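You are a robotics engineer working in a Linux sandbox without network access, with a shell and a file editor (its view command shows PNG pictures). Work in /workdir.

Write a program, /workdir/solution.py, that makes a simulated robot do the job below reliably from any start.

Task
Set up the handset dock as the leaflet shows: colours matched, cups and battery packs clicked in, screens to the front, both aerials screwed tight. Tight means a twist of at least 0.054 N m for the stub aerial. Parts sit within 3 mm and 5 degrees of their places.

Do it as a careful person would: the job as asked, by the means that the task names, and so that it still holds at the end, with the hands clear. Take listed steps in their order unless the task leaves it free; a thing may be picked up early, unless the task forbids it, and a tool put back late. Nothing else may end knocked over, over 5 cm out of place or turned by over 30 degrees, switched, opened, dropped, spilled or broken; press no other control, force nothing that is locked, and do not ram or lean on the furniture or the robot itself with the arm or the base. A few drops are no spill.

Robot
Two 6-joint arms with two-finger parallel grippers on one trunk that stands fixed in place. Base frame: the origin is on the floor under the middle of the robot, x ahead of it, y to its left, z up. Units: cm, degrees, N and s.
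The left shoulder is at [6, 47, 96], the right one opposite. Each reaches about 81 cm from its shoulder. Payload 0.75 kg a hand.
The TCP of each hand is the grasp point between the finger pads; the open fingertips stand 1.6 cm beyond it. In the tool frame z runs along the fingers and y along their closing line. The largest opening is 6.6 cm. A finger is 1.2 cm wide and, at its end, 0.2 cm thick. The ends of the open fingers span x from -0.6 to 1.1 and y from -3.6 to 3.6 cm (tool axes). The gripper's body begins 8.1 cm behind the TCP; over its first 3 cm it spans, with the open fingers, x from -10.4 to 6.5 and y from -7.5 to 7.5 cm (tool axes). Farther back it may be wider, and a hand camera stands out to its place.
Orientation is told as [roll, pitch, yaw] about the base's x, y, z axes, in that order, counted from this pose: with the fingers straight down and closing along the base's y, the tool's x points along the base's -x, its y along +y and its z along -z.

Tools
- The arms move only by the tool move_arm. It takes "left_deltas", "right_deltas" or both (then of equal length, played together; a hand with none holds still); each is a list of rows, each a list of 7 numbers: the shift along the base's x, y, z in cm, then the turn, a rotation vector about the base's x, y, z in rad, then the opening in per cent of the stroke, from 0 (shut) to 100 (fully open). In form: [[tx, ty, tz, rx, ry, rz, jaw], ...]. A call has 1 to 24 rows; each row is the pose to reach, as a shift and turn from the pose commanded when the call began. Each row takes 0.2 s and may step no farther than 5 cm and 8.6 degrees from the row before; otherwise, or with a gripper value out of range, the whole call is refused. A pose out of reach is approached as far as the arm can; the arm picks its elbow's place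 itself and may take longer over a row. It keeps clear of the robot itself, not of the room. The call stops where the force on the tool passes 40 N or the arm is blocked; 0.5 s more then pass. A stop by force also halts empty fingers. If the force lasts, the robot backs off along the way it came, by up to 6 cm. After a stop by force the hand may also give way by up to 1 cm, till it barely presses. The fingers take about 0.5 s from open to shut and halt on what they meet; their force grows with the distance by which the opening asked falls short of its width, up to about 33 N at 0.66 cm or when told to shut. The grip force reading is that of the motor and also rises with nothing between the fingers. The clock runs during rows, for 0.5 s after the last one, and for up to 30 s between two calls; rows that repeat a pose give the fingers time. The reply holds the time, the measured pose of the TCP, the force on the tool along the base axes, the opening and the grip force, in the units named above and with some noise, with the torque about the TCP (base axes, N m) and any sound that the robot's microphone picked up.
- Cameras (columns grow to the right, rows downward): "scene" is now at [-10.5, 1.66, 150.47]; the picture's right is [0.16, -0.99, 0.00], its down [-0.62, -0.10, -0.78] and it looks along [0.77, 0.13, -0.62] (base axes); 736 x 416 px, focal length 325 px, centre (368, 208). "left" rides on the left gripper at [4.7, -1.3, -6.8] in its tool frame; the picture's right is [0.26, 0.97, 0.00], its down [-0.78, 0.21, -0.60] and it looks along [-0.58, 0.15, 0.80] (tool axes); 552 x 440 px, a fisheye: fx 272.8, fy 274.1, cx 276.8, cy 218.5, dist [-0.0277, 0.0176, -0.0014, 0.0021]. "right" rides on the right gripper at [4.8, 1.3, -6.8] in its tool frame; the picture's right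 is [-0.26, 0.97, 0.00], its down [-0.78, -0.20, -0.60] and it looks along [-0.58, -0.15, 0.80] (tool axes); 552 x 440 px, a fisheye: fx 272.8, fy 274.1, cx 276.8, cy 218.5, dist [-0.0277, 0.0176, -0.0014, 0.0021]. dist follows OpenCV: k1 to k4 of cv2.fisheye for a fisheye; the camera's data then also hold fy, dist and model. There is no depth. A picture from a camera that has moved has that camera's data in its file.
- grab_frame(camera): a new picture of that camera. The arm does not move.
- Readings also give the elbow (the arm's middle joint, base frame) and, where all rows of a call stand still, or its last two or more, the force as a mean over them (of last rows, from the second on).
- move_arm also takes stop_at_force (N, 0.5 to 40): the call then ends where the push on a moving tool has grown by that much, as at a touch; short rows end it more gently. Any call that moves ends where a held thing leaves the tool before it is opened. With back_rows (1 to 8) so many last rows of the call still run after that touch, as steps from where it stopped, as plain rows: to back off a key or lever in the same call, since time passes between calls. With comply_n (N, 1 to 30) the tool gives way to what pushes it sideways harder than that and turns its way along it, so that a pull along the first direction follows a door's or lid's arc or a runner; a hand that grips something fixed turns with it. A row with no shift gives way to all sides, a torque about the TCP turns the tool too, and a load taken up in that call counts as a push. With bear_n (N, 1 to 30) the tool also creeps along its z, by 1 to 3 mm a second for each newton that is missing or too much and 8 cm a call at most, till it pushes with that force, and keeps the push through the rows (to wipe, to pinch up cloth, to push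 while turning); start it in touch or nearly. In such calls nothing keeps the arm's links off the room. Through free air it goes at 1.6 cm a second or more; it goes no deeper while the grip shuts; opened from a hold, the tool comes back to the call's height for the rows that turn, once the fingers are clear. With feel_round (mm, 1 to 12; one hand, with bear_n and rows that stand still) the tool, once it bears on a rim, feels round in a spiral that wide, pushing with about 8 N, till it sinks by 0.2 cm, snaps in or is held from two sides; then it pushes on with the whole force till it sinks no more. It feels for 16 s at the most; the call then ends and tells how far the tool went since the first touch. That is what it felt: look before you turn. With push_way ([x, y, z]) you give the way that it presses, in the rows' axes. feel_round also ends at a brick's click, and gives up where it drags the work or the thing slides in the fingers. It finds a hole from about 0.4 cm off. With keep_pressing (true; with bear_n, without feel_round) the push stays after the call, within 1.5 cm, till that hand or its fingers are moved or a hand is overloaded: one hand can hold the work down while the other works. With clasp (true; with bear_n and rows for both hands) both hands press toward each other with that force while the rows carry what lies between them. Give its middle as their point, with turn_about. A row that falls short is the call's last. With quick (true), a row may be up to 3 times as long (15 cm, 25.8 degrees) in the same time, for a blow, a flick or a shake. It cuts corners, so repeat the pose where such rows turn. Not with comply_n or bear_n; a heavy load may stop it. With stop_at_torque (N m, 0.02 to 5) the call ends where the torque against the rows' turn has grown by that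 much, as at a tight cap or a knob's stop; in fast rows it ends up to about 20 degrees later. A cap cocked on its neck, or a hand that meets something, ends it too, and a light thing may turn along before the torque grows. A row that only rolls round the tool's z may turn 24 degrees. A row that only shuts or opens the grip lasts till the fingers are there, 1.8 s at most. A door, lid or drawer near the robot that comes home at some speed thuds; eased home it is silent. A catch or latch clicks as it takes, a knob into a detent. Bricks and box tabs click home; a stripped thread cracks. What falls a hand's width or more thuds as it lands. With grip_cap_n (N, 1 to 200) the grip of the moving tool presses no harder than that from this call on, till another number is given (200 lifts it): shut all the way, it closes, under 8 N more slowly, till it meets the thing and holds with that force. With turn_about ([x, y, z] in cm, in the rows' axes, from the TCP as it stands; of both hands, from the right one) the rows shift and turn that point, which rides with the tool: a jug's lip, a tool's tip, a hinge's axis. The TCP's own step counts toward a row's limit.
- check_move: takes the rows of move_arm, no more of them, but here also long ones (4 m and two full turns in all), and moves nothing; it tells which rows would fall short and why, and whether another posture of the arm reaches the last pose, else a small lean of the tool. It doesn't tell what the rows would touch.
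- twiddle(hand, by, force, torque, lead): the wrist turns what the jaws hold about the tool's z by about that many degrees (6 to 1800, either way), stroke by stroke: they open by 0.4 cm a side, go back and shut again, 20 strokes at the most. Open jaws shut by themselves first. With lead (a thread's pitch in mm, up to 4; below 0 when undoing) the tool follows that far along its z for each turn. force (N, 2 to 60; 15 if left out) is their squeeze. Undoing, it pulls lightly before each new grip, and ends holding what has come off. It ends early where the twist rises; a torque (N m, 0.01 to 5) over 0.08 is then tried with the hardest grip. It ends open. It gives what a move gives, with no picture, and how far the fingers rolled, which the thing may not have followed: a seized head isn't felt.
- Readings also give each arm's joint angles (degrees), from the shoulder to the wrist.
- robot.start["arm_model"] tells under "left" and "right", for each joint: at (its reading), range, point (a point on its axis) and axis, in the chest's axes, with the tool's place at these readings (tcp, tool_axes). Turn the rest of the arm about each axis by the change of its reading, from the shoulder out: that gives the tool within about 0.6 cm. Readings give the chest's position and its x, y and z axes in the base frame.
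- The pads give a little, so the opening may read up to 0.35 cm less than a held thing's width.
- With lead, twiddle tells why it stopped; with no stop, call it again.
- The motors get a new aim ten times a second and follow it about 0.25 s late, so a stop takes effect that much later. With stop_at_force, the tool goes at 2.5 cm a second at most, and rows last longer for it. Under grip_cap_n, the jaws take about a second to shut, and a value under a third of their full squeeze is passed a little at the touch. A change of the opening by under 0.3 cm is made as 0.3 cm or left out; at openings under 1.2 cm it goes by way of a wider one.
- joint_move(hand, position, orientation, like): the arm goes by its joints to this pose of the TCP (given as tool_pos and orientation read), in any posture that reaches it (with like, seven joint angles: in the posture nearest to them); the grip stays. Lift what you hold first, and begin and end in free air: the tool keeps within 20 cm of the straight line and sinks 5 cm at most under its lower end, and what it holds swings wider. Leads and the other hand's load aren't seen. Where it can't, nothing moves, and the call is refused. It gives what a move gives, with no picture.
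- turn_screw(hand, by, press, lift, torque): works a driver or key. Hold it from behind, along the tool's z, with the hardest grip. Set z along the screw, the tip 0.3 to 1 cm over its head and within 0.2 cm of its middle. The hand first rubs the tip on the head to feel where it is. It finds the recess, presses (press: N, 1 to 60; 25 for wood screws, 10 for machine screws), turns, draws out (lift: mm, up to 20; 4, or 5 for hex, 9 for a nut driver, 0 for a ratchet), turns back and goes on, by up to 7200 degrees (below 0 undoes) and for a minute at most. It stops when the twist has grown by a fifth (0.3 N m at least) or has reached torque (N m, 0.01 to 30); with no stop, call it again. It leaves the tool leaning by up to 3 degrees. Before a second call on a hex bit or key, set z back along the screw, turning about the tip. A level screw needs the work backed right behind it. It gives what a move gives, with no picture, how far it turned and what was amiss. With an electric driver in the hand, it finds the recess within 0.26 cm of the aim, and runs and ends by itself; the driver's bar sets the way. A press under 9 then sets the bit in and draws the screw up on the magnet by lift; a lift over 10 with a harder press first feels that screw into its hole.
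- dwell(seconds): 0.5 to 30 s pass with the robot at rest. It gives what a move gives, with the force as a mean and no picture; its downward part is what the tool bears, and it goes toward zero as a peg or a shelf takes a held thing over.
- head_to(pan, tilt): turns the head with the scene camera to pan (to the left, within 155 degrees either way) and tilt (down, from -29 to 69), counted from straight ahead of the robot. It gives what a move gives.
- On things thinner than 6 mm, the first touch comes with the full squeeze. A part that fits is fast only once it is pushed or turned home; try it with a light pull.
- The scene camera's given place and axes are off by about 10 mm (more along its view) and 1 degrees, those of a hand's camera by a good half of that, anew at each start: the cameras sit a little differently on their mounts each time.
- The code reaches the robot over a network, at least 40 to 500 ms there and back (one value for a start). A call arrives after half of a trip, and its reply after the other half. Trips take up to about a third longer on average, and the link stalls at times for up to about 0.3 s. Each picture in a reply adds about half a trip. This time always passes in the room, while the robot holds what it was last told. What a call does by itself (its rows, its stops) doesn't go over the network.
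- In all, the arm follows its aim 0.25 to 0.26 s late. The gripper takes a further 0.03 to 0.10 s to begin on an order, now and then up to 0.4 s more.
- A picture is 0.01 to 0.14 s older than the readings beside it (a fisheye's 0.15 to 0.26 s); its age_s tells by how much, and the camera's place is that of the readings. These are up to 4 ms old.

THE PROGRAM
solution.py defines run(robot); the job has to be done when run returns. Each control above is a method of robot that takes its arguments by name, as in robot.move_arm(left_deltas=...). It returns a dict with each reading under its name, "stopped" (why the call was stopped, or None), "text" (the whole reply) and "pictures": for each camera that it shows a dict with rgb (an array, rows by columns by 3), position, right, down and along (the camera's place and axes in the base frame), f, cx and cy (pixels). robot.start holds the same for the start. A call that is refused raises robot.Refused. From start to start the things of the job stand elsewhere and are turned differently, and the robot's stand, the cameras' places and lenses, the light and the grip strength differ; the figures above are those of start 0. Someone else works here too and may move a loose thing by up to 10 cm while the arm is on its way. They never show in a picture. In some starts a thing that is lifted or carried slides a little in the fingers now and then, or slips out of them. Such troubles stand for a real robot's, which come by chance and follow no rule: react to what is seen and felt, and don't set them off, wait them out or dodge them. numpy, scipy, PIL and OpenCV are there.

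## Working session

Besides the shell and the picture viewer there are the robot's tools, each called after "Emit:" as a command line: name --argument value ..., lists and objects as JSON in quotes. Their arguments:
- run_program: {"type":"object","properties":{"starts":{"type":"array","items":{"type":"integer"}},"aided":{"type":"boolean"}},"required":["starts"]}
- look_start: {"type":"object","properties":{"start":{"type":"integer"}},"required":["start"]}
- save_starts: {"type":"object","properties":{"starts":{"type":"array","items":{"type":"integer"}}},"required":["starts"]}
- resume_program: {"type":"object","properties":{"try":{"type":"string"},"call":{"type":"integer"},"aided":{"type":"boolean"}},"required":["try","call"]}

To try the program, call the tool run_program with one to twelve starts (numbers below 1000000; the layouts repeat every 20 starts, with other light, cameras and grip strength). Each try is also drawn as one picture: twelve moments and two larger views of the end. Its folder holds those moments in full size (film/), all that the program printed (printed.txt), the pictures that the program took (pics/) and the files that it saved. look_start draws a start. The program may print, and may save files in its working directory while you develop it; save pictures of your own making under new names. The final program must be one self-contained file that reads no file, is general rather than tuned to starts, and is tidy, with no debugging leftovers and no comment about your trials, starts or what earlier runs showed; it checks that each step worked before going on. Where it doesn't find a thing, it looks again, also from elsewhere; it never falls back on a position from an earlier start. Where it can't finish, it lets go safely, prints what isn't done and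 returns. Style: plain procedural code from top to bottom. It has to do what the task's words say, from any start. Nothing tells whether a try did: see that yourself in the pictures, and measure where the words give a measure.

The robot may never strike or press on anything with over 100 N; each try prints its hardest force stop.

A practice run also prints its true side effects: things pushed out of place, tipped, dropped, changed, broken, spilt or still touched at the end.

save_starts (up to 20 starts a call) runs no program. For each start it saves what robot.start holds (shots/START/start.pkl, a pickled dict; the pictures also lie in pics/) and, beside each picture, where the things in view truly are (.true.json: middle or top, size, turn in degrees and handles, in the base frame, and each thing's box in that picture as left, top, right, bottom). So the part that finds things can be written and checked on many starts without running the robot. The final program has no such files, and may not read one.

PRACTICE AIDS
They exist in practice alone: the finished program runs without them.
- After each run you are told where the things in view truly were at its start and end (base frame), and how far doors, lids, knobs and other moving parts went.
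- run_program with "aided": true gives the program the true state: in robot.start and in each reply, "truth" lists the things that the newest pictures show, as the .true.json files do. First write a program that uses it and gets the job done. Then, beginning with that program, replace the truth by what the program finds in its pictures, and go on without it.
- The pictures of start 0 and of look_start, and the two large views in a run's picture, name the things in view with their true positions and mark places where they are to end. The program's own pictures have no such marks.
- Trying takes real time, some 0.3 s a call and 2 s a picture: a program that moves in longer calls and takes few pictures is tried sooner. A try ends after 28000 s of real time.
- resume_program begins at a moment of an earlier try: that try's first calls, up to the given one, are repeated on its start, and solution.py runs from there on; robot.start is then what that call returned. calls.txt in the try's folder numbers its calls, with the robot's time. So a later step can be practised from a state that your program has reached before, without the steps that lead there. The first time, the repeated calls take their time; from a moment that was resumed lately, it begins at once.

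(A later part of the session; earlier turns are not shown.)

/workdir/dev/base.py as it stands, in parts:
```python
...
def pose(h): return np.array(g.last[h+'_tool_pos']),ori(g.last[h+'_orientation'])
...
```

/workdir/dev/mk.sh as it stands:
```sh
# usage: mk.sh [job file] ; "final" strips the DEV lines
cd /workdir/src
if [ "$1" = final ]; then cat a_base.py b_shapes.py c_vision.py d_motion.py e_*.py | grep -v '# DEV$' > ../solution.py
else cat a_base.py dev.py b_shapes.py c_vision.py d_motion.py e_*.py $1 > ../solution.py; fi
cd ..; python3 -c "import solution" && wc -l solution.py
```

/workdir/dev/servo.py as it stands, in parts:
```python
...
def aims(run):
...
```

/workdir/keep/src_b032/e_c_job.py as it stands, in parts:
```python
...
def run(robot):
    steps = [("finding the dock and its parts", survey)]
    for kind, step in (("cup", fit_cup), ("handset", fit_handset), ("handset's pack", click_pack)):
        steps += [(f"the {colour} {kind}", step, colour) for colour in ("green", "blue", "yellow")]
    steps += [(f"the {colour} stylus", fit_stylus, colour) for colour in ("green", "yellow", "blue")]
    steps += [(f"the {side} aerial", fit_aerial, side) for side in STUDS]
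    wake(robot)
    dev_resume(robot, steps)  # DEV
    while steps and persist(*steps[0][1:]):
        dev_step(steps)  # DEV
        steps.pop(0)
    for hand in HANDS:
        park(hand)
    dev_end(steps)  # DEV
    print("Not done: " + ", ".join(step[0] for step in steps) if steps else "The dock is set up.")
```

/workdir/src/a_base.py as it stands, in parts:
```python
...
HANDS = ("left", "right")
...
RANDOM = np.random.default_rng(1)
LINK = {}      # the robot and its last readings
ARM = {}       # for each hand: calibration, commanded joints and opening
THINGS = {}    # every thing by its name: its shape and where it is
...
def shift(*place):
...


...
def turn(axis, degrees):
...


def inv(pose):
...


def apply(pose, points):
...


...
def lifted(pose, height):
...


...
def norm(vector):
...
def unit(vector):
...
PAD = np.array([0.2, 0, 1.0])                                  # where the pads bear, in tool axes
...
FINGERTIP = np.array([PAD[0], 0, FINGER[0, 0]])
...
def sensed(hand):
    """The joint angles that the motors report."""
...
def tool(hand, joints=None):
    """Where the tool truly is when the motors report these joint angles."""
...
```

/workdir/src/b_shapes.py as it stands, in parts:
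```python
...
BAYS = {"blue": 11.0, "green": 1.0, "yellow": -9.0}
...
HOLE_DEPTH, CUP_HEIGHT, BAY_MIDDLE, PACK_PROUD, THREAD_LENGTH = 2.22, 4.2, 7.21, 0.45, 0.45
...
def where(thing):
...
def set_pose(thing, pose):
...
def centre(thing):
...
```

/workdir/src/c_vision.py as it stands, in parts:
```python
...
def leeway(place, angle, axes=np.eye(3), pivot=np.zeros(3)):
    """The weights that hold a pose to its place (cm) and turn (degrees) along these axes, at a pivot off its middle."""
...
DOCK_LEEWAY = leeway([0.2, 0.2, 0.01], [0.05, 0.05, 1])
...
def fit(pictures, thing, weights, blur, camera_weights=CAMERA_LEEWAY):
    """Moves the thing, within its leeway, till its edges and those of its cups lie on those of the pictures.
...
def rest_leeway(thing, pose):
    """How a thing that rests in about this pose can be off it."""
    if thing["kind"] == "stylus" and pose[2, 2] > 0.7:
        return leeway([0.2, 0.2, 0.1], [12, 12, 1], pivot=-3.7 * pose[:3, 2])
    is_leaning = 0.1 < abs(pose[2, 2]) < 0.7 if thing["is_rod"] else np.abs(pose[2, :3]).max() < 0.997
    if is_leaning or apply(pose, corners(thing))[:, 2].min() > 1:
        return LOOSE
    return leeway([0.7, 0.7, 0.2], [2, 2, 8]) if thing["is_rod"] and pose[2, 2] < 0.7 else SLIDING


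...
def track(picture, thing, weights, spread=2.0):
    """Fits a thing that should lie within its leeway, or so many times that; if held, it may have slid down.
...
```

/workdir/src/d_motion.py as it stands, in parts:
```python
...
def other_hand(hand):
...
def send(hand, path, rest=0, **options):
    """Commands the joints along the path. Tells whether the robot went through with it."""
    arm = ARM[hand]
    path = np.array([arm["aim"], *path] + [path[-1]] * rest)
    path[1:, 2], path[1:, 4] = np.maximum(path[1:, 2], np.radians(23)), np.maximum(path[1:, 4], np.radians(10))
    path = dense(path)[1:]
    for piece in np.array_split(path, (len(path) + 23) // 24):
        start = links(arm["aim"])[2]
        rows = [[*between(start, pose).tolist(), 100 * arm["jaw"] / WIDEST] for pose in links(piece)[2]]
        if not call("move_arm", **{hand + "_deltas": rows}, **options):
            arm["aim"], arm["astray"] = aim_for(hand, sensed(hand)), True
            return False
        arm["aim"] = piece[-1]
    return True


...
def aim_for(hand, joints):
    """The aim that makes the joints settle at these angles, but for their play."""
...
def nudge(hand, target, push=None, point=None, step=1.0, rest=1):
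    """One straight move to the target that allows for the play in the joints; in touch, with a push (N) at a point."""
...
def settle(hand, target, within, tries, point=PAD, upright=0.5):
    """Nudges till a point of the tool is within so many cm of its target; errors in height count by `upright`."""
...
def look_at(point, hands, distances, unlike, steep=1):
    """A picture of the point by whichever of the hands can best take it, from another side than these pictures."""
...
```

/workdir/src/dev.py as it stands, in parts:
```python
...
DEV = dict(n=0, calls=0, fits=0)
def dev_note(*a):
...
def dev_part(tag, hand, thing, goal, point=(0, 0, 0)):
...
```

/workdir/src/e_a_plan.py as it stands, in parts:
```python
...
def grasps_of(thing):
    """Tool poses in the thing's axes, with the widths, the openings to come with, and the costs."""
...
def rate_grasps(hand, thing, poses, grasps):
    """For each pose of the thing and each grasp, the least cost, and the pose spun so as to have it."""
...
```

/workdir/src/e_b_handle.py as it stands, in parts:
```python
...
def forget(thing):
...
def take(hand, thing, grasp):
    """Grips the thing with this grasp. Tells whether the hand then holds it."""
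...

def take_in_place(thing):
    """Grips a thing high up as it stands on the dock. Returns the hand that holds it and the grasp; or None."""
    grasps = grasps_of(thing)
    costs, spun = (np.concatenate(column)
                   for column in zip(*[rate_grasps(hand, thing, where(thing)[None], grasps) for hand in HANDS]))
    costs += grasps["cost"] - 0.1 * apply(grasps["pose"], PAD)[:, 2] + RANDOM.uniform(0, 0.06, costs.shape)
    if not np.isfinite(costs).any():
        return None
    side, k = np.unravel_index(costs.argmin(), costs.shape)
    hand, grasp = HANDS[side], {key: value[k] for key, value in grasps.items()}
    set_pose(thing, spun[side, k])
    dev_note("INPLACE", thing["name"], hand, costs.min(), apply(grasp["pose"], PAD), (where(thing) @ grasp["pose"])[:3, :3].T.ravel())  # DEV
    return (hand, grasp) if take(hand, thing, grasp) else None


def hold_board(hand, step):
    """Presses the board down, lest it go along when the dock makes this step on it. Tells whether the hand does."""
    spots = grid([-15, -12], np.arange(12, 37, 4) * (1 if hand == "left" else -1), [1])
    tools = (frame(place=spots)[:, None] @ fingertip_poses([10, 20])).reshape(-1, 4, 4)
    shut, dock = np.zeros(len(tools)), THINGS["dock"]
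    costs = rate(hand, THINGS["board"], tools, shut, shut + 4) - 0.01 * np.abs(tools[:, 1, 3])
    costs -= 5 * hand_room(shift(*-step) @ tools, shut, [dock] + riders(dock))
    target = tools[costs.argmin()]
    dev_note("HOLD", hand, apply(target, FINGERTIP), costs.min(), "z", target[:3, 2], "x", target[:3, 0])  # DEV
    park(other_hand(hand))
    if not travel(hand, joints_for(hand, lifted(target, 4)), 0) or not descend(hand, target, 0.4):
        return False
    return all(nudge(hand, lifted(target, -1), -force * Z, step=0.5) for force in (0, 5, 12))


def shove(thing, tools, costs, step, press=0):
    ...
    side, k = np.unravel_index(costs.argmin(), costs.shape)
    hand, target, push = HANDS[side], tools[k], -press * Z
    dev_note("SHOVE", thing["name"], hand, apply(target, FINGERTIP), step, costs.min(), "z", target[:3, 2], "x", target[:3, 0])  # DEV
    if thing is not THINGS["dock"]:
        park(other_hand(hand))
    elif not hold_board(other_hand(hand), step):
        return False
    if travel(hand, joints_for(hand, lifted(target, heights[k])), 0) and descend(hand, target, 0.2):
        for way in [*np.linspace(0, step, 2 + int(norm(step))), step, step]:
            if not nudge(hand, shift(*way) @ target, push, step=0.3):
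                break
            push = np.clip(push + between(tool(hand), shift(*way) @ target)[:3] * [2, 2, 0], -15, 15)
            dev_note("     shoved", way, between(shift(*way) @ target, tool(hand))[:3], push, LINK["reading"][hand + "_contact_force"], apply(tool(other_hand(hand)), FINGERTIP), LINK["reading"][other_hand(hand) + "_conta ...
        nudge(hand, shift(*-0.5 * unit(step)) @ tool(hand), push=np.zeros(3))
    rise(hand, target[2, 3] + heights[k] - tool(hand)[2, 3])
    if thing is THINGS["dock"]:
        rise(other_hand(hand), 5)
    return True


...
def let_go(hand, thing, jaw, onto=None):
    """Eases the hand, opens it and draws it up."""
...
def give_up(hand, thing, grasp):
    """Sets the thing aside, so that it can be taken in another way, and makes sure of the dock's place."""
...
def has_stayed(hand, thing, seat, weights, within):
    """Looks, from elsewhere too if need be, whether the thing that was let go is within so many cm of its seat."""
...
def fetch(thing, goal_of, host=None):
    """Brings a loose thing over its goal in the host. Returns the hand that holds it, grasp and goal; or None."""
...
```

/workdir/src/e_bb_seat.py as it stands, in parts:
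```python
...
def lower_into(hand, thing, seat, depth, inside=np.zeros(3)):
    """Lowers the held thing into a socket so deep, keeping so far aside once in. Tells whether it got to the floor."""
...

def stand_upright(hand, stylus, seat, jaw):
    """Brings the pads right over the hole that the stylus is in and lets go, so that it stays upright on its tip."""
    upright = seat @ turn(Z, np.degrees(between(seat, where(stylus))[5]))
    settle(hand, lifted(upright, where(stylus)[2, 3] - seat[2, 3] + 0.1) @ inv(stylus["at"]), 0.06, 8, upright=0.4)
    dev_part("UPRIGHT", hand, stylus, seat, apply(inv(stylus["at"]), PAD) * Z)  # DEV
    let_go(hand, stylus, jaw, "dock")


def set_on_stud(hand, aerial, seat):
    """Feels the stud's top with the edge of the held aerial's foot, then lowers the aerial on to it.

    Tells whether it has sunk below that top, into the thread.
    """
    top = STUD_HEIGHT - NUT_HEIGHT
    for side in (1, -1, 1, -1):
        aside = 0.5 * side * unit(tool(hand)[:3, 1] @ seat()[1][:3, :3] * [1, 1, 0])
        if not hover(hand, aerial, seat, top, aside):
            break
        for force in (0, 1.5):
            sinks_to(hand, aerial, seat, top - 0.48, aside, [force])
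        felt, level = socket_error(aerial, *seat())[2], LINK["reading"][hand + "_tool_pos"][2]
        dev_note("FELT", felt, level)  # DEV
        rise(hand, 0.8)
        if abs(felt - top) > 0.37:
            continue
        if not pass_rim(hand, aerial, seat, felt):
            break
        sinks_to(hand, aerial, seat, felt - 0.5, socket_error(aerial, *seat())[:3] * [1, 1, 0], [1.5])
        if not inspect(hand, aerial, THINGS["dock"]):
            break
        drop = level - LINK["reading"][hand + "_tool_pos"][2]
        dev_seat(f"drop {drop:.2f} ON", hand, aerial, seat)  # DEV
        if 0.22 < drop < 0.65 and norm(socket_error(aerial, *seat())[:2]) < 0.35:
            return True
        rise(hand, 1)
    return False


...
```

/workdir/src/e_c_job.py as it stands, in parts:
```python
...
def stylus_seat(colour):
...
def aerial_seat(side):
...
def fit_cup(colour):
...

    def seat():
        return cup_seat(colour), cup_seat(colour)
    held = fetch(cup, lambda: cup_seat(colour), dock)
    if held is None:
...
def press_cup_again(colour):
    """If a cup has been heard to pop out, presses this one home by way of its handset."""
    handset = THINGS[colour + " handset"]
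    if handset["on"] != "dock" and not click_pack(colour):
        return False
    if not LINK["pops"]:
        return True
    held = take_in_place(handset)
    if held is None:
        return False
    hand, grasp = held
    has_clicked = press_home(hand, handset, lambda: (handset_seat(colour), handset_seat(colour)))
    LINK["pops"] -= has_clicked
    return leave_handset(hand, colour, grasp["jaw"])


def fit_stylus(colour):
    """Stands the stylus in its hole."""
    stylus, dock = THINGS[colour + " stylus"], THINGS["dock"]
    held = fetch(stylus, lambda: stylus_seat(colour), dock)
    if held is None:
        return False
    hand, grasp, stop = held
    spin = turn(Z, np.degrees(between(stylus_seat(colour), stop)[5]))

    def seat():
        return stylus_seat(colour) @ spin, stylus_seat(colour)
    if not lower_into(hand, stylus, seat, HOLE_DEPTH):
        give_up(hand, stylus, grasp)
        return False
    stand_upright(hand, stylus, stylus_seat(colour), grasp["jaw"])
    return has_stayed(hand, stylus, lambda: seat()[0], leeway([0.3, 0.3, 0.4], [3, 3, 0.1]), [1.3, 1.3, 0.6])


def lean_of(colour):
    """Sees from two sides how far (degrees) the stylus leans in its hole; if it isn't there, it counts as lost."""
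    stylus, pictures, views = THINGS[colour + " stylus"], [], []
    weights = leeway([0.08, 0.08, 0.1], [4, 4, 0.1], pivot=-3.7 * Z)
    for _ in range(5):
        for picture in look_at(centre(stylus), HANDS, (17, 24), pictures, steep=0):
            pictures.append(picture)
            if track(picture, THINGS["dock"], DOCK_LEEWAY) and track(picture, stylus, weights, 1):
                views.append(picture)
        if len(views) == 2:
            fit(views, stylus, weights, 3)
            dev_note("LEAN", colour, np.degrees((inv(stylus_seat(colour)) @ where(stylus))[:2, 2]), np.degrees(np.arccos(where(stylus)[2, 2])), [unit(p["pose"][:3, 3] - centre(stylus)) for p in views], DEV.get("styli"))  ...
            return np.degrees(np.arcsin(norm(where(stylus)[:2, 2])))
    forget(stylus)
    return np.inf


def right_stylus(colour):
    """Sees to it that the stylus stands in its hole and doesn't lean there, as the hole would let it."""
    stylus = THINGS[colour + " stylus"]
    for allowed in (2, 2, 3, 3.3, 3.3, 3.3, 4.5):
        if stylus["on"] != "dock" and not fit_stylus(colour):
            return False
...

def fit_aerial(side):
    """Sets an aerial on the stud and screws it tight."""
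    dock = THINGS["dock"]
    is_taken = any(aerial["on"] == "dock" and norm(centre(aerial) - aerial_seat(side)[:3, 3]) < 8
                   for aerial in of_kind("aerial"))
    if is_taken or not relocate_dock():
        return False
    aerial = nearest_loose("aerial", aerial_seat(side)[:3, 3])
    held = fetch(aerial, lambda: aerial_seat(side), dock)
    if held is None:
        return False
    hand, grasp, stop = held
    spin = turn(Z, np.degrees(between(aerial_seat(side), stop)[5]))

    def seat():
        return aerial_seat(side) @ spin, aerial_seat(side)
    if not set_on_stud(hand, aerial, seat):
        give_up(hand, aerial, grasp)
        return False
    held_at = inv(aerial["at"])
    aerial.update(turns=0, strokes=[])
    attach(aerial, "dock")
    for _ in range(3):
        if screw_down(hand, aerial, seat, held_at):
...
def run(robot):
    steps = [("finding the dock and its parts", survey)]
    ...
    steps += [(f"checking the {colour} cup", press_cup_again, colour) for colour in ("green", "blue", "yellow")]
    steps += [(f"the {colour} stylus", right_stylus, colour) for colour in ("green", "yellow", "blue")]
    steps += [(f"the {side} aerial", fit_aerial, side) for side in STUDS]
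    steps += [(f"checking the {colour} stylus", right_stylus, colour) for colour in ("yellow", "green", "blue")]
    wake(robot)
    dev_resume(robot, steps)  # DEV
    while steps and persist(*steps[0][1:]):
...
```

```bash
cd /workdir; cp -r src keep/src_b036; python3 - <<'EOF'
def sub(p,a,b):
    s=open(p).read(); assert s.count(a)==1,(p,a,s.count(a)); open(p,'w').write(s.replace(a,b))
def between(p,a,b,new):
    s=open(p).read(); i=s.index(a); j=s.index(b,i); open(p,'w').write(s[:i]+new+s[j:])
sub('src/d_motion.py','''    """Commands the joints along the path. Tells whether the robot went through with it."""''',
'''    """Commands the joints along the path. Tells whether the robot went through with it; a stop resets both aims."""''')
sub('src/d_motion.py','''            arm["aim"], arm["astray"] = aim_for(hand, sensed(hand)), True
''','''            for each in HANDS:
                ARM[each].update(aim=aim_for(each, sensed(each)), astray=True)
''')
between('src/e_b_handle.py','''        for way in [*np.linspace(0, step''','''        nudge(hand, shift(*-0.5''','''        for _ in range(12 + int(norm(step))):
            done = between(target, tool(hand))[:3] @ unit(step)
            goal = shift(*(done + 1) * unit(step)) @ target
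            if done > norm(step) - 0.5 or not nudge(hand, goal, push, step=0.3):
                break
            push = np.clip(push + between(tool(hand), goal)[:3] * [1.7, 1.7, 0], -15, 15)
            dev_note("     shoved", done, between(goal, tool(hand))[:3], push, LINK["reading"][hand + "_contact_force"], apply(tool(other_hand(hand)), FINGERTIP))  # DEV
''')
between('src/e_b_handle.py','def take_in_place','def hold_board','''def take_in_place(thing, goal):
    """Grips a thing on the dock high up, with room to bring it to the goal. Returns the hand and the grasp, or None."""
    grasps = grasps_of(thing)
    costs, spun = (np.concatenate(column)
                   for column in zip(*[rate_grasps(hand, thing, goal[None], grasps) for hand in HANDS]))
    costs += grasps["cost"] - 0.1 * apply(grasps["pose"], PAD)[:, 2] + RANDOM.uniform(0, 0.06, costs.shape)
    if not np.isfinite(costs).any():
        return None
    side, k = np.unravel_index(costs.argmin(), costs.shape)
    hand, grasp = HANDS[side], {key: value[k] for key, value in grasps.items()}
    set_pose(thing, where(thing) @ inv(goal) @ spun[side, k])
    dev_note("INPLACE", thing["name"], hand, costs.min(), apply(grasp["pose"], PAD), (where(thing) @ grasp["pose"])[:3, :3].T.ravel())  # DEV
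    return (hand, grasp) if take(hand, thing, grasp) else None


''')
sub('src/e_c_job.py','held = take_in_place(handset)','held = take_in_place(handset, where(handset))')
sub('src/c_vision.py','''    if thing["kind"] == "stylus" and pose[2, 2] > 0.7:
''','''    if thing["kind"] == "stylus" and thing["on"] == "dock":
        return leeway(0.03, 1, pivot=-3.7 * Z)
    if thing["kind"] == "stylus" and pose[2, 2] > 0.7:
''')
between('src/e_bb_seat.py','def stand_upright','def set_on_stud','''def spun_like(seat, pose):
    """The seat of a rod, turned about its axis as far as the pose is."""
    return seat @ turn(Z, np.degrees(between(seat, pose)[5]))


def stand_upright(hand, stylus, seat, jaw):
    """Brings the pads right over the hole that the stylus is in and lets go, so that it stays upright on its tip."""
    upright = spun_like(seat, where(stylus))
    settle(hand, lifted(upright, where(stylus)[2, 3] - seat[2, 3] + 0.07) @ inv(stylus["at"]), 0.06, 8)
    dev_part("UPRIGHT", hand, stylus, seat, apply(inv(stylus["at"]), PAD) * Z)  # DEV
    let_go(hand, stylus, jaw, "dock")
    set_pose(stylus, upright)


''')
between('src/e_c_job.py','def fit_stylus','def fit_aerial','''def fit_stylus(colour):
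    """Stands the stylus in its hole."""
    stylus, dock = THINGS[colour + " stylus"], THINGS["dock"]
    held = fetch(stylus, lambda: stylus_seat(colour), dock)
    if held is None:
        return False
    hand, grasp, stop = held

    def seat():
        return spun_like(stylus_seat(colour), stop), stylus_seat(colour)
    if not lower_into(hand, stylus, seat, HOLE_DEPTH):
        give_up(hand, stylus, grasp)
        return False
    stand_upright(hand, stylus, stylus_seat(colour), grasp["jaw"])
    return has_stayed(hand, stylus, lambda: seat()[0], leeway([0.3, 0.3, 0.4], [3, 3, 0.1]), [1.3, 1.3, 0.6])


def lean_of(colour):
    """Sees from two sides how far (degrees) the stylus leans in its hole; if it isn't there, it counts as lost."""
    stylus, pictures, views = THINGS[colour + " stylus"], [], []
    weights, pivot = leeway(0.05, [4, 4, 0.1], pivot=-3.7 * Z), stylus["middle"] - 3.7 * Z
    for _ in range(5):
        for picture in look_at(centre(stylus), HANDS, (17, 24), pictures, steep=0):
            pictures.append(picture)
            if track(picture, THINGS["dock"], DOCK_LEEWAY) and track(picture, stylus, weights, 1):
                views.append(picture)
        if len(views) == 2:
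            set_pose(stylus, shift(*apply(stylus_seat(colour), pivot) - apply(where(stylus), pivot)) @ where(stylus))
            fit(views, stylus, weights, 4)
            dev_note("LEAN", colour, np.degrees((inv(stylus_seat(colour)) @ where(stylus))[:2, 2]), np.degrees(np.arccos(where(stylus)[2, 2])), [unit(p["pose"][:3, 3] - centre(stylus)) for p in views], stylus["support"], DEV.get("styli"))  # DEV
            return np.degrees(np.arcsin(norm(where(stylus)[:2, 2])))
    forget(stylus)
    return np.inf


def right_styli():
    """Sees to it that all styli stand in their holes and don't lean there, as the holes would let them."""
    for allowed in (2, 2, 2.5, 3, 3, 3, 3.3, 3.3, 3.3, 4.5):
        are_upright = True
        for colour in BAYS:
            stylus = THINGS[colour + " stylus"]
            if stylus["on"] == "dock" and lean_of(colour) < allowed:
                continue
            are_upright = False
            if stylus["on"] == "dock":
                held = take_in_place(stylus, spun_like(stylus_seat(colour) @ shift(0.8, 0, 0), where(stylus)))
                if held is not None:
                    stand_upright(held[0], stylus, stylus_seat(colour), held[1]["jaw"])
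            elif not fit_stylus(colour):
                return False
        if are_upright:
            return True
    return False


''')
sub('src/e_c_job.py','''    spin = turn(Z, np.degrees(between(aerial_seat(side), stop)[5]))

    def seat():
        return aerial_seat(side) @ spin, aerial_seat(side)''','''
    def seat():
        return spun_like(aerial_seat(side), stop), aerial_seat(side)''')
sub('src/e_c_job.py','''    steps += [(f"the {colour} stylus", right_stylus, colour) for colour in ("green", "yellow", "blue")]
''','''    steps += [(f"the {colour} stylus", fit_stylus, colour) for colour in ("green", "yellow", "blue")]
    steps += [("setting the styli upright", right_styli)]
''')
sub('src/e_c_job.py','''    steps += [(f"checking the {colour} stylus", right_stylus, colour) for colour in ("yellow", "green", "blue")]
''','''    steps += [("checking the styli", right_styli)]
''')
EOF
sh dev/mk.sh final;  python3 dev/lint.py | grep -v "shadows\|unused local"; sh dev/mk.sh; sed -n 70,76p src/a_base.py; grep -n "^def shift" -A3 src/a_base.py
```

```text
2362 solution.py
unused globals ['run']
default never used socket_error point
long [120, 120, 120, 120, 120, 120, 120, 120, 120, 120, 120, 120] 0 0
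[]
2529 solution.py
def between(first, second, point=(0, 0, 0)):
    """The shift of a point that rides on the pose, and the turn, from the first pose to the second."""
    swing = Rotation.from_matrix(second[:3, :3] @ first[:3, :3].T).as_rotvec()
    return np.r_[apply(second, point) - apply(first, point), swing]


def norm(vector):
34:def shift(*place):
35-    return frame(place=place)
36-
37-
```

```bash
cd /workdir && sh dev/mk.sh && python3 dev/lint.py | grep -v "shadows\|unused local"; wc -l src/*.py solution.py; ls runs | tail -15
```

```text
2529 solution.py
unused globals ['_os', 'run']
default never overridden dev_truth tag
default never used socket_error point
long [412, 299, 245, 224, 223, 221, 209, 185, 182, 172, 171, 169] 24 27
['DEV = dict(n=0, calls=0, fits=0)', 'def dev_note(*a):', '    open(\'log.txt\', \'a\').write(f"[{DEV[\'calls\']} {LINK[\'reading\'][\'t\']:.0f}s cpu{_tm.process_time():.0f}] " + \' \'.join(map(str, a)) + \'\\n\')', 'def dev_state():', "                link={k: v for k, v in LINK.items() if k not in ('robot', 'reading', 'pattern')}, reading={k: v for k, v in LINK['reading'].items() if k not in ('pictures', 'text', 'truth', 'arm_model')}, calls=DEV['calls'])", 'def dev_picture(camera, picture):', "    DEV['calls'] += 1", "    picture['id'] = (DEV['calls'], camera)", "    _pk.dump((DEV['calls'], dev_state()), open('states.pkl', 'ab'))", 'def dev_fit(pictures, movable, poses, steps):', "    DEV['fits'] += 1", "    _pk.dump(dict(n=DEV['fits'], pics=[(p.get('id'), p['pose']) for p in pictures], names=[t['name'] for t, _ in movable], prior=[w for _, w in movable], poses=poses, steps=steps, state=dev_state()), open('fits.pkl', 'ab'))", '    dev_note(\'    fit\', DEV[\'fits\'], [p.get(\'id\', (0,))[0] for p in pictures], *[f"| {t[\'name\']}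 {t[\'support\']:.2f} {t[\'shown\']:.0f} {s[:3]} {np.degrees(s[3:]).round(1)}" for (t, _), s in zip(movable, steps)],', "    if len(pictures) == 1 and pictures[0].get('id', (0,))[0] == DEV['calls'] and LINK.get('working'):", '            dev_truth(t)', 'def dev_call(name, arguments, reply):', "    DEV['calls'] += 1", "        dev_note('  !!', name, reply['stopped'], odd)", "        _pk.dump(dict(n=DEV['calls'], h=h, name=name, q=sensed(h), tool=tool(h), bias=ARM[h]['bias'], before=ARM[h]['aim'], rows=arguments.get(h + '_deltas'),", 'def dev_part(tag, hand, thing, goal, point=(0, 0, 0)):', "    dev_note('      ', tag, e[:3], np.degrees(e[3:]).round(1), 'F', np.round(r.get(hand + '_mean force', r[hand + '_contact_force'])), 'M', r[hand + '_moment'], 'gap', opening(hand))", 'def dev_step(steps):', "    dev_note('DONE', steps[0][0])", "    _pk.dump((DEV['calls'], len(steps) - 1, dev_state()), open('steps.pkl', 'ab'))", 'def dev_end(steps):', "    dev_note('END', [s[0] for s in steps])", "        for t in DEV.get('truth') or []:", "            dev_note('   final', t['name'], t['centre'] - LINK.get('origin', np.zeros(3)), 'yaw', t.get('yaw', 0) + 90, 'tilt', t.get('tilt'))", 'def dev_resume(robot, steps):', "    ARM.update(s['ARM']); LINK.update(s['link'], robot=robot); DEV['calls'] = n", "    dev_note('RESUMED', path, n, miss)", 'def dev_seat(tag, hand, thing, seat, point=(0, 0, 0)):', "    dev_note('      ', tag, e[:3], np.degrees(e[3:]).round(1), 'F', np.round(r.get(hand + '_mean force', r[hand + '_contact_force'])), 'gap', opening(hand))", 'def dev_wrap(robot):', "        DEV['truth'] = r.get('truth')", "        now = dict(DEV.get('styli', {}), **{t['name'][0]: t['tilt'] for t in DEV['truth'] or [] if 'stylus' in t['name'] and abs(t['centre'][2] - 81.3) < 0.06})", "        if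 now != DEV.get('styli', {}):", "            dev_note('   STYLI', now)", "        DEV['styli'] = now", "        for t in DEV['truth'] or []:", "def dev_truth(thing, tag=''):", "    found = [t for t in DEV.get('truth') or [] if t['name'] == name]", "        dev_note('      TRUTH', tag, thing['name'], t['centre'] - LINK['origin'], 'mine-true', centre(thing) - t['centre'] + LINK['origin'], 'yaw', t['yaw'] + 90, 'tilt', t.get('tilt'))", '    dev_picture(camera, picture)  # DEV', '    dev_fit(pictures, [(thing, weights)], poses, steps)  # DEV', '        dev_note("   guess", thing["name"], centre(thing), where(thing)[2, :3], thing["support"], thing["shown"], match, thing["credit"] * match ** 2)  # DEV', '        dev_note("   rough", middle, pose[2, :3], merit)  # DEV', '    dev_call(tool_name, arguments, reply)  # DEV', '        dev_note("dock", merit, pose[:3, 3], THINGS["dock"]["support"], (given_pose(picture) @ inv(camera))[:3, 3])  # DEV', '            dev_note("DOCK", between(np.eye(4), where(THINGS["dock"])))  # DEV', '    dev_note("arm", hand, len(shots), "rms", np.sqrt((misfit(values)[:-18].reshape(-1, 6) ** 2).mean(0)), values * spread)  # DEV', '        dev_note("view", np.degrees(picture["joints"]), dock["support"], dock["shown"])  # DEV', '    dev_note("plan", thing["name"], HANDS[side], "total", total.min(), "pick", costs[0, side, k], "place", costs[stop, side, k], "to", apply(poses[stop], thing["middle"]), poses[stop][2, :3], "grasp", apply(grasp["pose"], PAD), "dir", (spun[0, side, k] @ grasp["pose"])[:3, 2], (spun[stop, side, k] @ grasp["pose"])[:3, 2], np.degrees(joints_for(HANDS[side], spun[stop, side, k] @ grasp["pose"])).round())  # DEV', '    dev_note("pinch", handset["name"], HANDS[side], total.min(), "entry", pitch[entry], y[entry], z[entry], "pinch", pitch[last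], y[last], z[last], "roll", roll[k], np.degrees(joints_for(HANDS[side], np.array([lifted(tools[entry], heights[entry]), tools[entry], tools[last]]))[:, 2]).round())  # DEV', '    dev_note("FORGET", thing["name"])  # DEV', '    dev_note("FOUND", thing["name"], near, margin, margin and centre(thing), margin and where(thing)[2, :3])  # DEV', '    dev_note("NOPICK", thing["name"], opening(hand))  # DEV', '    dev_note("INPLACE", thing["name"], hand, costs.min(), apply(grasp["pose"], PAD), (where(thing) @ grasp["pose"])[:3, :3].T.ravel())  # DEV', '    dev_note("HOLD", hand, apply(target, FINGERTIP), costs.min(), "z", target[:3, 2], "x", target[:3, 0])  # DEV', '    dev_note("SHOVE", thing["name"], hand, apply(target, FINGERTIP), step, costs.min(), "z", target[:3, 2], "x", target[:3, 0])  # DEV', '            dev_note("     shoved", done, between(goal, tool(hand))[:3], push, LINK["reading"][hand + "_contact_force"], apply(tool(other_hand(hand)), FINGERTIP))  # DEV', '        dev_part("down", hand, thing, pose)  # DEV', '    dev_note("ASIDE", thing["name"], opening(hand))  # DEV', '            dev_part("LEFT", hand, thing, seat())  # DEV', '        dev_seat(f"push {lean} {inset} {height:.2f} {down} {aside}", hand, thing, seat, tip)  # DEV', '    dev_seat("hover", hand, thing, seat, tip)  # DEV', '        dev_seat(f"press {force}", hand, thing, seat)  # DEV', '        dev_seat(f"lower {height:.2f} {force}", hand, thing, seat)  # DEV', '    dev_seat("hover", hand, thing, seat)  # DEV', '        dev_note("ATTEMPT", thing["name"], hand, hop, allowance)  # DEV', '    dev_part("UPRIGHT", hand, stylus, seat, apply(inv(stylus["at"]), PAD) * Z)  # DEV', '        dev_note("FELT", felt, level)  # DEV', '        dev_seat(f"drop {drop:.2f} ON", hand, aerial, seat)  # DEV', '    dev_note("arc",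 start, width)  # DEV', '        dev_note("stroke", before, angle(), 360 * aerial["turns"], 0, twist(hand), tightness(aerial), opening(hand), drift, LINK["reading"][hand + "_finger_force"])  # DEV', '        dev_seat("free", hand, aerial, seat)  # DEV', '        dev_note("ATTEMPT", cup["name"], hand, corner)  # DEV', '        dev_note("ATTEMPT", pack["name"], hand, corner)  # DEV', '            dev_note("PINCH", thickness, between(where(handset) @ pose, tool(hand), PAD))  # DEV', '            dev_note("LEAN", colour, np.degrees((inv(stylus_seat(colour)) @ where(stylus))[:2, 2]), np.degrees(np.arccos(where(stylus)[2, 2])), [unit(p["pose"][:3, 3] - centre(stylus)) for p in views], stylus["support"], DEV.get("styli"))  # DEV', '    dev_wrap(robot)  # DEV', '        if hand not in robot.start["pictures"]: continue  # DEV', '    dev_note("survey", *[f"\\n   {thing[\'name\']} {thing[\'is_doubtful\']} {is_placed(thing) and centre(thing)}" for thing in parts()])  # DEV', '    LINK["working"] = True  # DEV', '    dev_resume(robot, steps)  # DEV', '        dev_step(steps)  # DEV', '    dev_end(steps)  # DEV']
   163 src/a_base.py
   228 src/b_shapes.py
   487 src/c_vision.py
   427 src/d_motion.py
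   123 src/dev.py
   169 src/e_a_plan.py
   341 src/e_b_handle.py
   227 src/e_bb_seat.py
   364 src/e_c_job.py
    19 src/x_drag.py
    68 src/x_stress.py
  2529 solution.py
  5145 total
034_start134
034_start149
035_start131
036_start201
036_start202
036_start205
036_start207
036_start208
036_start210
036_start212
036_start214
036_start215
036_start217
036_start218
036_start219
```

```bash
cd /workdir && cat src/e_c_job.py
```

```text
# ---------------------------------------------------------------- the steps

def cup_seat(colour):
    return where(THINGS["dock"]) @ shift(0, BAYS[colour], DOCK_TOP - POCKET_DEPTH)


def handset_seat(colour):
    return cup_seat(colour) @ shift(0, 0, CUP_FLOOR)


def pack_seat(handset, proud=PACK_PROUD):
    """Where the pack lies in the handset; before it is clicked in, it stands proud."""
    return where(handset) @ shift(BAY_FLOOR + proud, 0, BAY_MIDDLE)


def stylus_seat(colour):
    return where(THINGS["dock"]) @ shift(-3.6, BAYS[colour] - 5, DOCK_TOP - HOLE_DEPTH)


def aerial_seat(side):
    return where(THINGS["dock"]) @ shift(*STUDS[side], DOCK_TOP + NUT_HEIGHT)


def nearest_loose(kind, place, penalty=0):
    """The loose thing of this kind that is nearest to the place; each failed grasp counts as so many cm more."""
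    def remoteness(thing):
        return penalty * len(thing["failed"]) + (norm(centre(thing) - place) if is_placed(thing) else 200)
    return min((thing for thing in of_kind(kind) if thing["on"] is None), key=remoteness)


def fit_cup(colour):
    """Clicks the cup into its pocket."""
    cup, dock = THINGS[colour + " cup"], THINGS["dock"]

    def seat():
        return cup_seat(colour), cup_seat(colour)
    held = fetch(cup, lambda: cup_seat(colour), dock)
    if held is None:
        return False
    hand, grasp, _ = held
    clicks = LINK["clicks"]
    for corner in corners_to_try(hand, seat()[1]):
        dev_note("ATTEMPT", cup["name"], hand, corner)  # DEV
        is_in = slip_in(hand, cup, seat, np.array([1.9, 3.1]), POCKET_DEPTH, corner, dock, 2.6, 0.6)
        if is_in and LINK["clicks"] == clicks:
            press_home(hand, cup, seat)
        if LINK["clicks"] > clicks:
            let_go(hand, cup, grasp["jaw"], "dock")
            set_pose(cup, cup_seat(colour))
            return True
        rise(hand, 3)
    give_up(hand, cup, grasp)
    return False


def lies_open(handset):
    return where(handset)[2, 0] > 0.99


def set_on_board(handset, up):
    """Sets the handset down at a free spot of the board with this axis up."""
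    poses = free_stations(handset)[0]
    poses = poses[poses[:, 2, :3] @ up > 0.9]
    if not len(poses):
        return False
    middles = apply(poses, handset["middle"])
    goal = poses[(np.abs(np.abs(middles[:, 1]) - 27) + 0.3 * norm(middles - centre(handset))
                  + 3 * norm(poses[:, :3, 1] - where(handset)[:3, 1])).argmin()]
    held = fetch(handset, lambda: goal)
    if held is not None:
        put_down(held[0], handset, goal, held[1]["jaw"])
    return held is not None and is_placed(handset)


def lay_pack(handset):
    """Lays a pack loosely into the handset's bay, which no hand can reach well enough once the handset stands."""
    pack = nearest_loose("pack", centre(handset), 10)
    if not is_placed(pack) and not find(pack):
        return False
    if not (lies_open(handset) and plan(pack, pack_seat(handset))) and not set_on_board(handset, X):
        return False

    def seat():
        return pack_seat(handset, 0), pack_seat(handset, 0) @ turn(Y, 90)
    held = fetch(pack, lambda: pack_seat(handset) if lies_open(handset) else None, handset)
    if held is None:
        return False
    hand, grasp, _ = held
    for corner in corners_to_try(hand, seat()[1]):
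        dev_note("ATTEMPT", pack["name"], hand, corner)  # DEV
        if slip_in(hand, pack, seat, np.array([3.02, 1.8]), 1.3 - BAY_FLOOR, corner, handset, 1.0, 1.2):
            let_go(hand, pack, grasp["jaw"], handset["name"])
            return has_stayed(hand, pack, lambda: pack_seat(handset), leeway(0.2, 3), [0.6, 0.35, 0.35])
        rise(hand, 3)
        if not is_placed(handset):
            break
    give_up(hand, pack, grasp)
    return False


def leave_handset(hand, colour, jaw):
    """Lets go of the handset in its cup. Tells whether it has stayed there."""
    handset = THINGS[colour + " handset"]
    let_go(hand, handset, jaw, "dock")
    return has_stayed(hand, handset, lambda: handset_seat(colour), leeway([0.2, 0.15, 0.2], [1, 2, 2]), [1.2, 0.8, 0.6])


def fit_handset(colour):
    """Stands the handset, with a pack lying in it, in its cup."""
    handset, dock = THINGS[colour + " handset"], THINGS["dock"]
    if not is_placed(handset) and not find(handset):
        return False
    if not riders(handset) and not lay_pack(handset):
        return False

    def seat():
        return handset_seat(colour), handset_seat(colour)
    held = fetch(handset, lambda: handset_seat(colour) if riders(handset) else None, dock)
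    if held is None:
        return False
    hand, grasp, _ = held
    if not lower_into(hand, handset, seat, CUP_HEIGHT - CUP_FLOOR, 0.15 * X):
        give_up(hand, handset, grasp)
        return False
    return leave_handset(hand, colour, grasp["jaw"])


def pinch(handset):
    """Pinches the standing handset from front and back. Tells whether its pack has clicked in."""
    if not riders(handset) or (is_refuted(THINGS["dock"]) and not relocate_dock()):
        return False
    move = plan_pinch(handset) if is_placed(handset) or find(handset) else None
    if move is None or not riders(handset) or where(handset)[2, 2] < 0.9:
        return False
    hand, entry, pose, height = move
    pack, clicks, level = riders(handset)[0], LINK["clicks"], (where(handset) @ entry)[2, 3] + height
    thickness, is_in = WIDEST, False
    if come_down(hand, THINGS[handset["on"] or handset["name"]], lambda: where(handset) @ entry, height, WIDEST):
        for depth in (0, 0.4):
            settle(hand, lifted(where(handset) @ pose, -depth), 0.2, 4, upright=1)
            grip(hand, 4.6)
            grip(hand, 0, grip_cap_n=10)
            grip(hand, 0, grip_cap_n=200)
            thickness = opening(hand)
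            dev_note("PINCH", thickness, between(where(handset) @ pose, tool(hand), PAD))  # DEV
            grip(hand, 4.6)
            is_in = thickness < CLICKED_THICKNESS + 0.15 * (LINK["clicks"] > clicks)
            if is_in:
                break
        settle(hand, where(handset) @ entry, 0.5, 1)
        grip(hand, WIDEST)
    rise(hand, level - tool(hand)[2, 3])
    if thickness < CLICKED_THICKNESS - 0.5:
        forget(pack)
        attach(handset, None)
    elif is_in:
        set_pose(pack, pack_seat(handset, 0))
    return is_clicked(pack)


def bring_within_reach(handset):
    """If no hand can pinch the handset well where it stands, slides the dock along till one can."""
    dock = THINGS["dock"]
    start = where(dock)
    for length in sorted(range(-24, 25, 2), key=abs):
        way = start @ frame(place=np.linspace(0, length * Y, 9))
        if not length or (thing_room(dock, way, 2).min() >= 1 and abs(way[-1, 1, 3]) + dock["half"][1] < BOARD_HIGH[1]):
            set_pose(dock, way[-1])
            move = plan_pinch(handset, 1 if length else 3)
            set_pose(dock, start)
            if move is not None:
                if length:
                    dock.setdefault("home", start)
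                    slide_dock(way[-1])
                return


def put_dock_back():
    return slide_dock(THINGS["dock"].get("home", where(THINGS["dock"])))


def click_pack(colour):
    """Clicks the pack into the handset in its cup; if that can't be done there, takes the handset out for it."""
    handset = THINGS[colour + " handset"]
    if not any(is_clicked(pack) for pack in riders(handset)):
        if handset["on"] != "dock" and not persist(fit_handset, colour):
            return False
        bring_within_reach(handset)
        if not (pinch(handset) or pinch(handset) or (riders(handset) and set_on_board(handset, Z) and pinch(handset))):
            return False
    return handset["on"] == "dock" or persist(fit_handset, colour)


def press_cup_again(colour):
    """If a cup has been heard to pop out, presses this one home by way of its handset."""
    handset = THINGS[colour + " handset"]
    if handset["on"] != "dock" and not click_pack(colour):
        return False
    if not LINK["pops"]:
        return True
    held = take_in_place(handset, where(handset))
    if held is None:
        return False
    hand, grasp = held
    has_clicked = press_home(hand, handset, lambda: (handset_seat(colour), handset_seat(colour)))
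    LINK["pops"] -= has_clicked
    return leave_handset(hand, colour, grasp["jaw"])


def fit_stylus(colour):
    """Stands the stylus in its hole."""
    stylus, dock = THINGS[colour + " stylus"], THINGS["dock"]
    held = fetch(stylus, lambda: stylus_seat(colour), dock)
    if held is None:
        return False
    hand, grasp, stop = held

    def seat():
        return spun_like(stylus_seat(colour), stop), stylus_seat(colour)
    if not lower_into(hand, stylus, seat, HOLE_DEPTH):
        give_up(hand, stylus, grasp)
        return False
    stand_upright(hand, stylus, stylus_seat(colour), grasp["jaw"])
    return has_stayed(hand, stylus, lambda: seat()[0], leeway([0.3, 0.3, 0.4], [3, 3, 0.1]), [1.3, 1.3, 0.6])


def lean_of(colour):
    """Sees from two sides how far (degrees) the stylus leans in its hole; if it isn't there, it counts as lost."""
    stylus, pictures, views = THINGS[colour + " stylus"], [], []
    weights, pivot = leeway(0.05, [4, 4, 0.1], pivot=-3.7 * Z), stylus["middle"] - 3.7 * Z
    for _ in range(5):
        for picture in look_at(centre(stylus), HANDS, (17, 24), pictures, steep=0):
            pictures.append(picture)
            if track(picture, THINGS["dock"], DOCK_LEEWAY) and track(picture, stylus, weights, 1):
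                views.append(picture)
        if len(views) == 2:
            set_pose(stylus, shift(*apply(stylus_seat(colour), pivot) - apply(where(stylus), pivot)) @ where(stylus))
            fit(views, stylus, weights, 4)
            dev_note("LEAN", colour, np.degrees((inv(stylus_seat(colour)) @ where(stylus))[:2, 2]), np.degrees(np.arccos(where(stylus)[2, 2])), [unit(p["pose"][:3, 3] - centre(stylus)) for p in views], stylus["support"], DEV.get("styli"))  # DEV
            return np.degrees(np.arcsin(norm(where(stylus)[:2, 2])))
    forget(stylus)
    return np.inf


def right_styli():
    """Sees to it that all styli stand in their holes and don't lean there, as the holes would let them."""
    for allowed in (2, 2, 2.5, 3, 3, 3, 3.3, 3.3, 3.3, 4.5):
        are_upright = True
        for colour in BAYS:
            stylus = THINGS[colour + " stylus"]
            if stylus["on"] == "dock" and lean_of(colour) < allowed:
                continue
            are_upright = False
            if stylus["on"] == "dock":
                held = take_in_place(stylus, spun_like(stylus_seat(colour) @ shift(0.8, 0, 0), where(stylus)))
                if held is not None:
                    stand_upright(held[0], stylus, stylus_seat(colour), held[1]["jaw"])
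            elif not fit_stylus(colour):
                return False
        if are_upright:
            return True
    return False


def fit_aerial(side):
    """Sets an aerial on the stud and screws it tight."""
    dock = THINGS["dock"]
    is_taken = any(aerial["on"] == "dock" and norm(centre(aerial) - aerial_seat(side)[:3, 3]) < 8
                   for aerial in of_kind("aerial"))
    if is_taken or not relocate_dock():
        return False
    aerial = nearest_loose("aerial", aerial_seat(side)[:3, 3])
    held = fetch(aerial, lambda: aerial_seat(side), dock)
    if held is None:
        return False
    hand, grasp, stop = held

    def seat():
        return spun_like(aerial_seat(side), stop), aerial_seat(side)
    if not set_on_stud(hand, aerial, seat):
        give_up(hand, aerial, grasp)
        return False
    held_at = inv(aerial["at"])
    aerial.update(turns=0, strokes=[])
    attach(aerial, "dock")
    for _ in range(3):
        if screw_down(hand, aerial, seat, held_at):
            set_pose(aerial, seat()[0])
            print(f"The {side} aerial took a twist of about {tightness(aerial):.2f} N m.")
            return True
        relocate_dock()
        if not has_stayed(hand, aerial, lambda: lifted(seat()[0], THREAD_LENGTH / 2),
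                          leeway([0.2, 0.2, 0.3], [2, 2, 0.1]), [1, 1, 0.7]):
            break
        height = hover_height(aerial, seat()[0], seat()[0] @ held_at)
        if not come_down(hand, dock, lambda: lifted(seat()[0], THREAD_LENGTH) @ held_at, height, grasp["jaw"]):
            break
    return False


# ---------------------------------------------------------------- the job

def wake(robot):
    LINK.update(robot=robot, reading=robot.start, clicks=0, pops=0)
    add_kit()
    dev_wrap(robot)  # DEV
    for hand in HANDS:
        ARM[hand] = dict(base=SHOULDER[hand], offset=np.zeros(6), mount=MOUNT[hand], aim=sensed(hand), astray=True,
                         bias=np.zeros(6), jaw=WIDEST)
        if hand not in robot.start["pictures"]: continue  # DEV
        ARM[hand]["given_mount"] = inv(tool(hand)) @ given_pose(robot.start["pictures"][hand])


def survey():
    """Finds the dock, calibrates the arms on it and looks for all parts. Tells whether work can begin."""
    for hand in HANDS:
        set_aim(hand, PARKED)
    dock = find_dock()
    if dock is None:
        return False
    for hand in HANDS:
        ARM[hand]["base"] = ARM[hand]["stand"] = inv(dock) @ SHOULDER[hand]
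    pictures = []
    for hand, side in zip(HANDS, (1, -1)):
        if not calibrate(hand):
            return False
        for x, y in ((-10, 16), (2, 24), (2, 35), (-9, 32)):
            pictures += look_at(np.array([x, side * y, 2.0]), [hand], (27, 34), pictures[-1:], steep=3)
        park(hand)
    for kind in ("handset", "cup", "stylus", "pack", "aerial"):
        for thing in of_kind(kind):
            thing["is_doubtful"] = search(thing, pictures) < 0.25
    dev_note("survey", *[f"\n   {thing['name']} {thing['is_doubtful']} {is_placed(thing) and centre(thing)}" for thing in parts()])  # DEV
    LINK["working"] = True  # DEV
    return all(find(thing) for thing in parts() if thing["is_doubtful"])


def persist(step, *arguments):
    """Tries a step till it is done, but not for ever."""
    return any(step(*arguments) for _ in range(5))


def run(robot):
    steps = [("finding the dock and its parts", survey)]
    steps += [(f"the {colour} cup", fit_cup, colour) for colour in ("green", "blue", "yellow")]
    steps += [(f"the {colour} handset", fit_handset, colour) for colour in ("green", "blue", "yellow")]
    steps += [(f"the {colour} handset's pack", click_pack, colour) for colour in ("blue", "yellow", "green")]
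    steps += [("putting the dock back", put_dock_back)]
    steps += [(f"checking the {colour} cup", press_cup_again, colour) for colour in ("green", "blue", "yellow")]
    steps += [(f"the {colour} stylus", fit_stylus, colour) for colour in ("green", "yellow", "blue")]
    steps += [("setting the styli upright", right_styli)]
    steps += [(f"the {side} aerial", fit_aerial, side) for side in STUDS]
    steps += [("checking the styli", right_styli)]
    wake(robot)
    dev_resume(robot, steps)  # DEV
    while steps and persist(*steps[0][1:]):
        dev_step(steps)  # DEV
        steps.pop(0)
    for hand in HANDS:
        park(hand)
    dev_end(steps)  # DEV
    print("Not done: " + ", ".join(step[0] for step in steps) if steps else "The dock is set up.")
```

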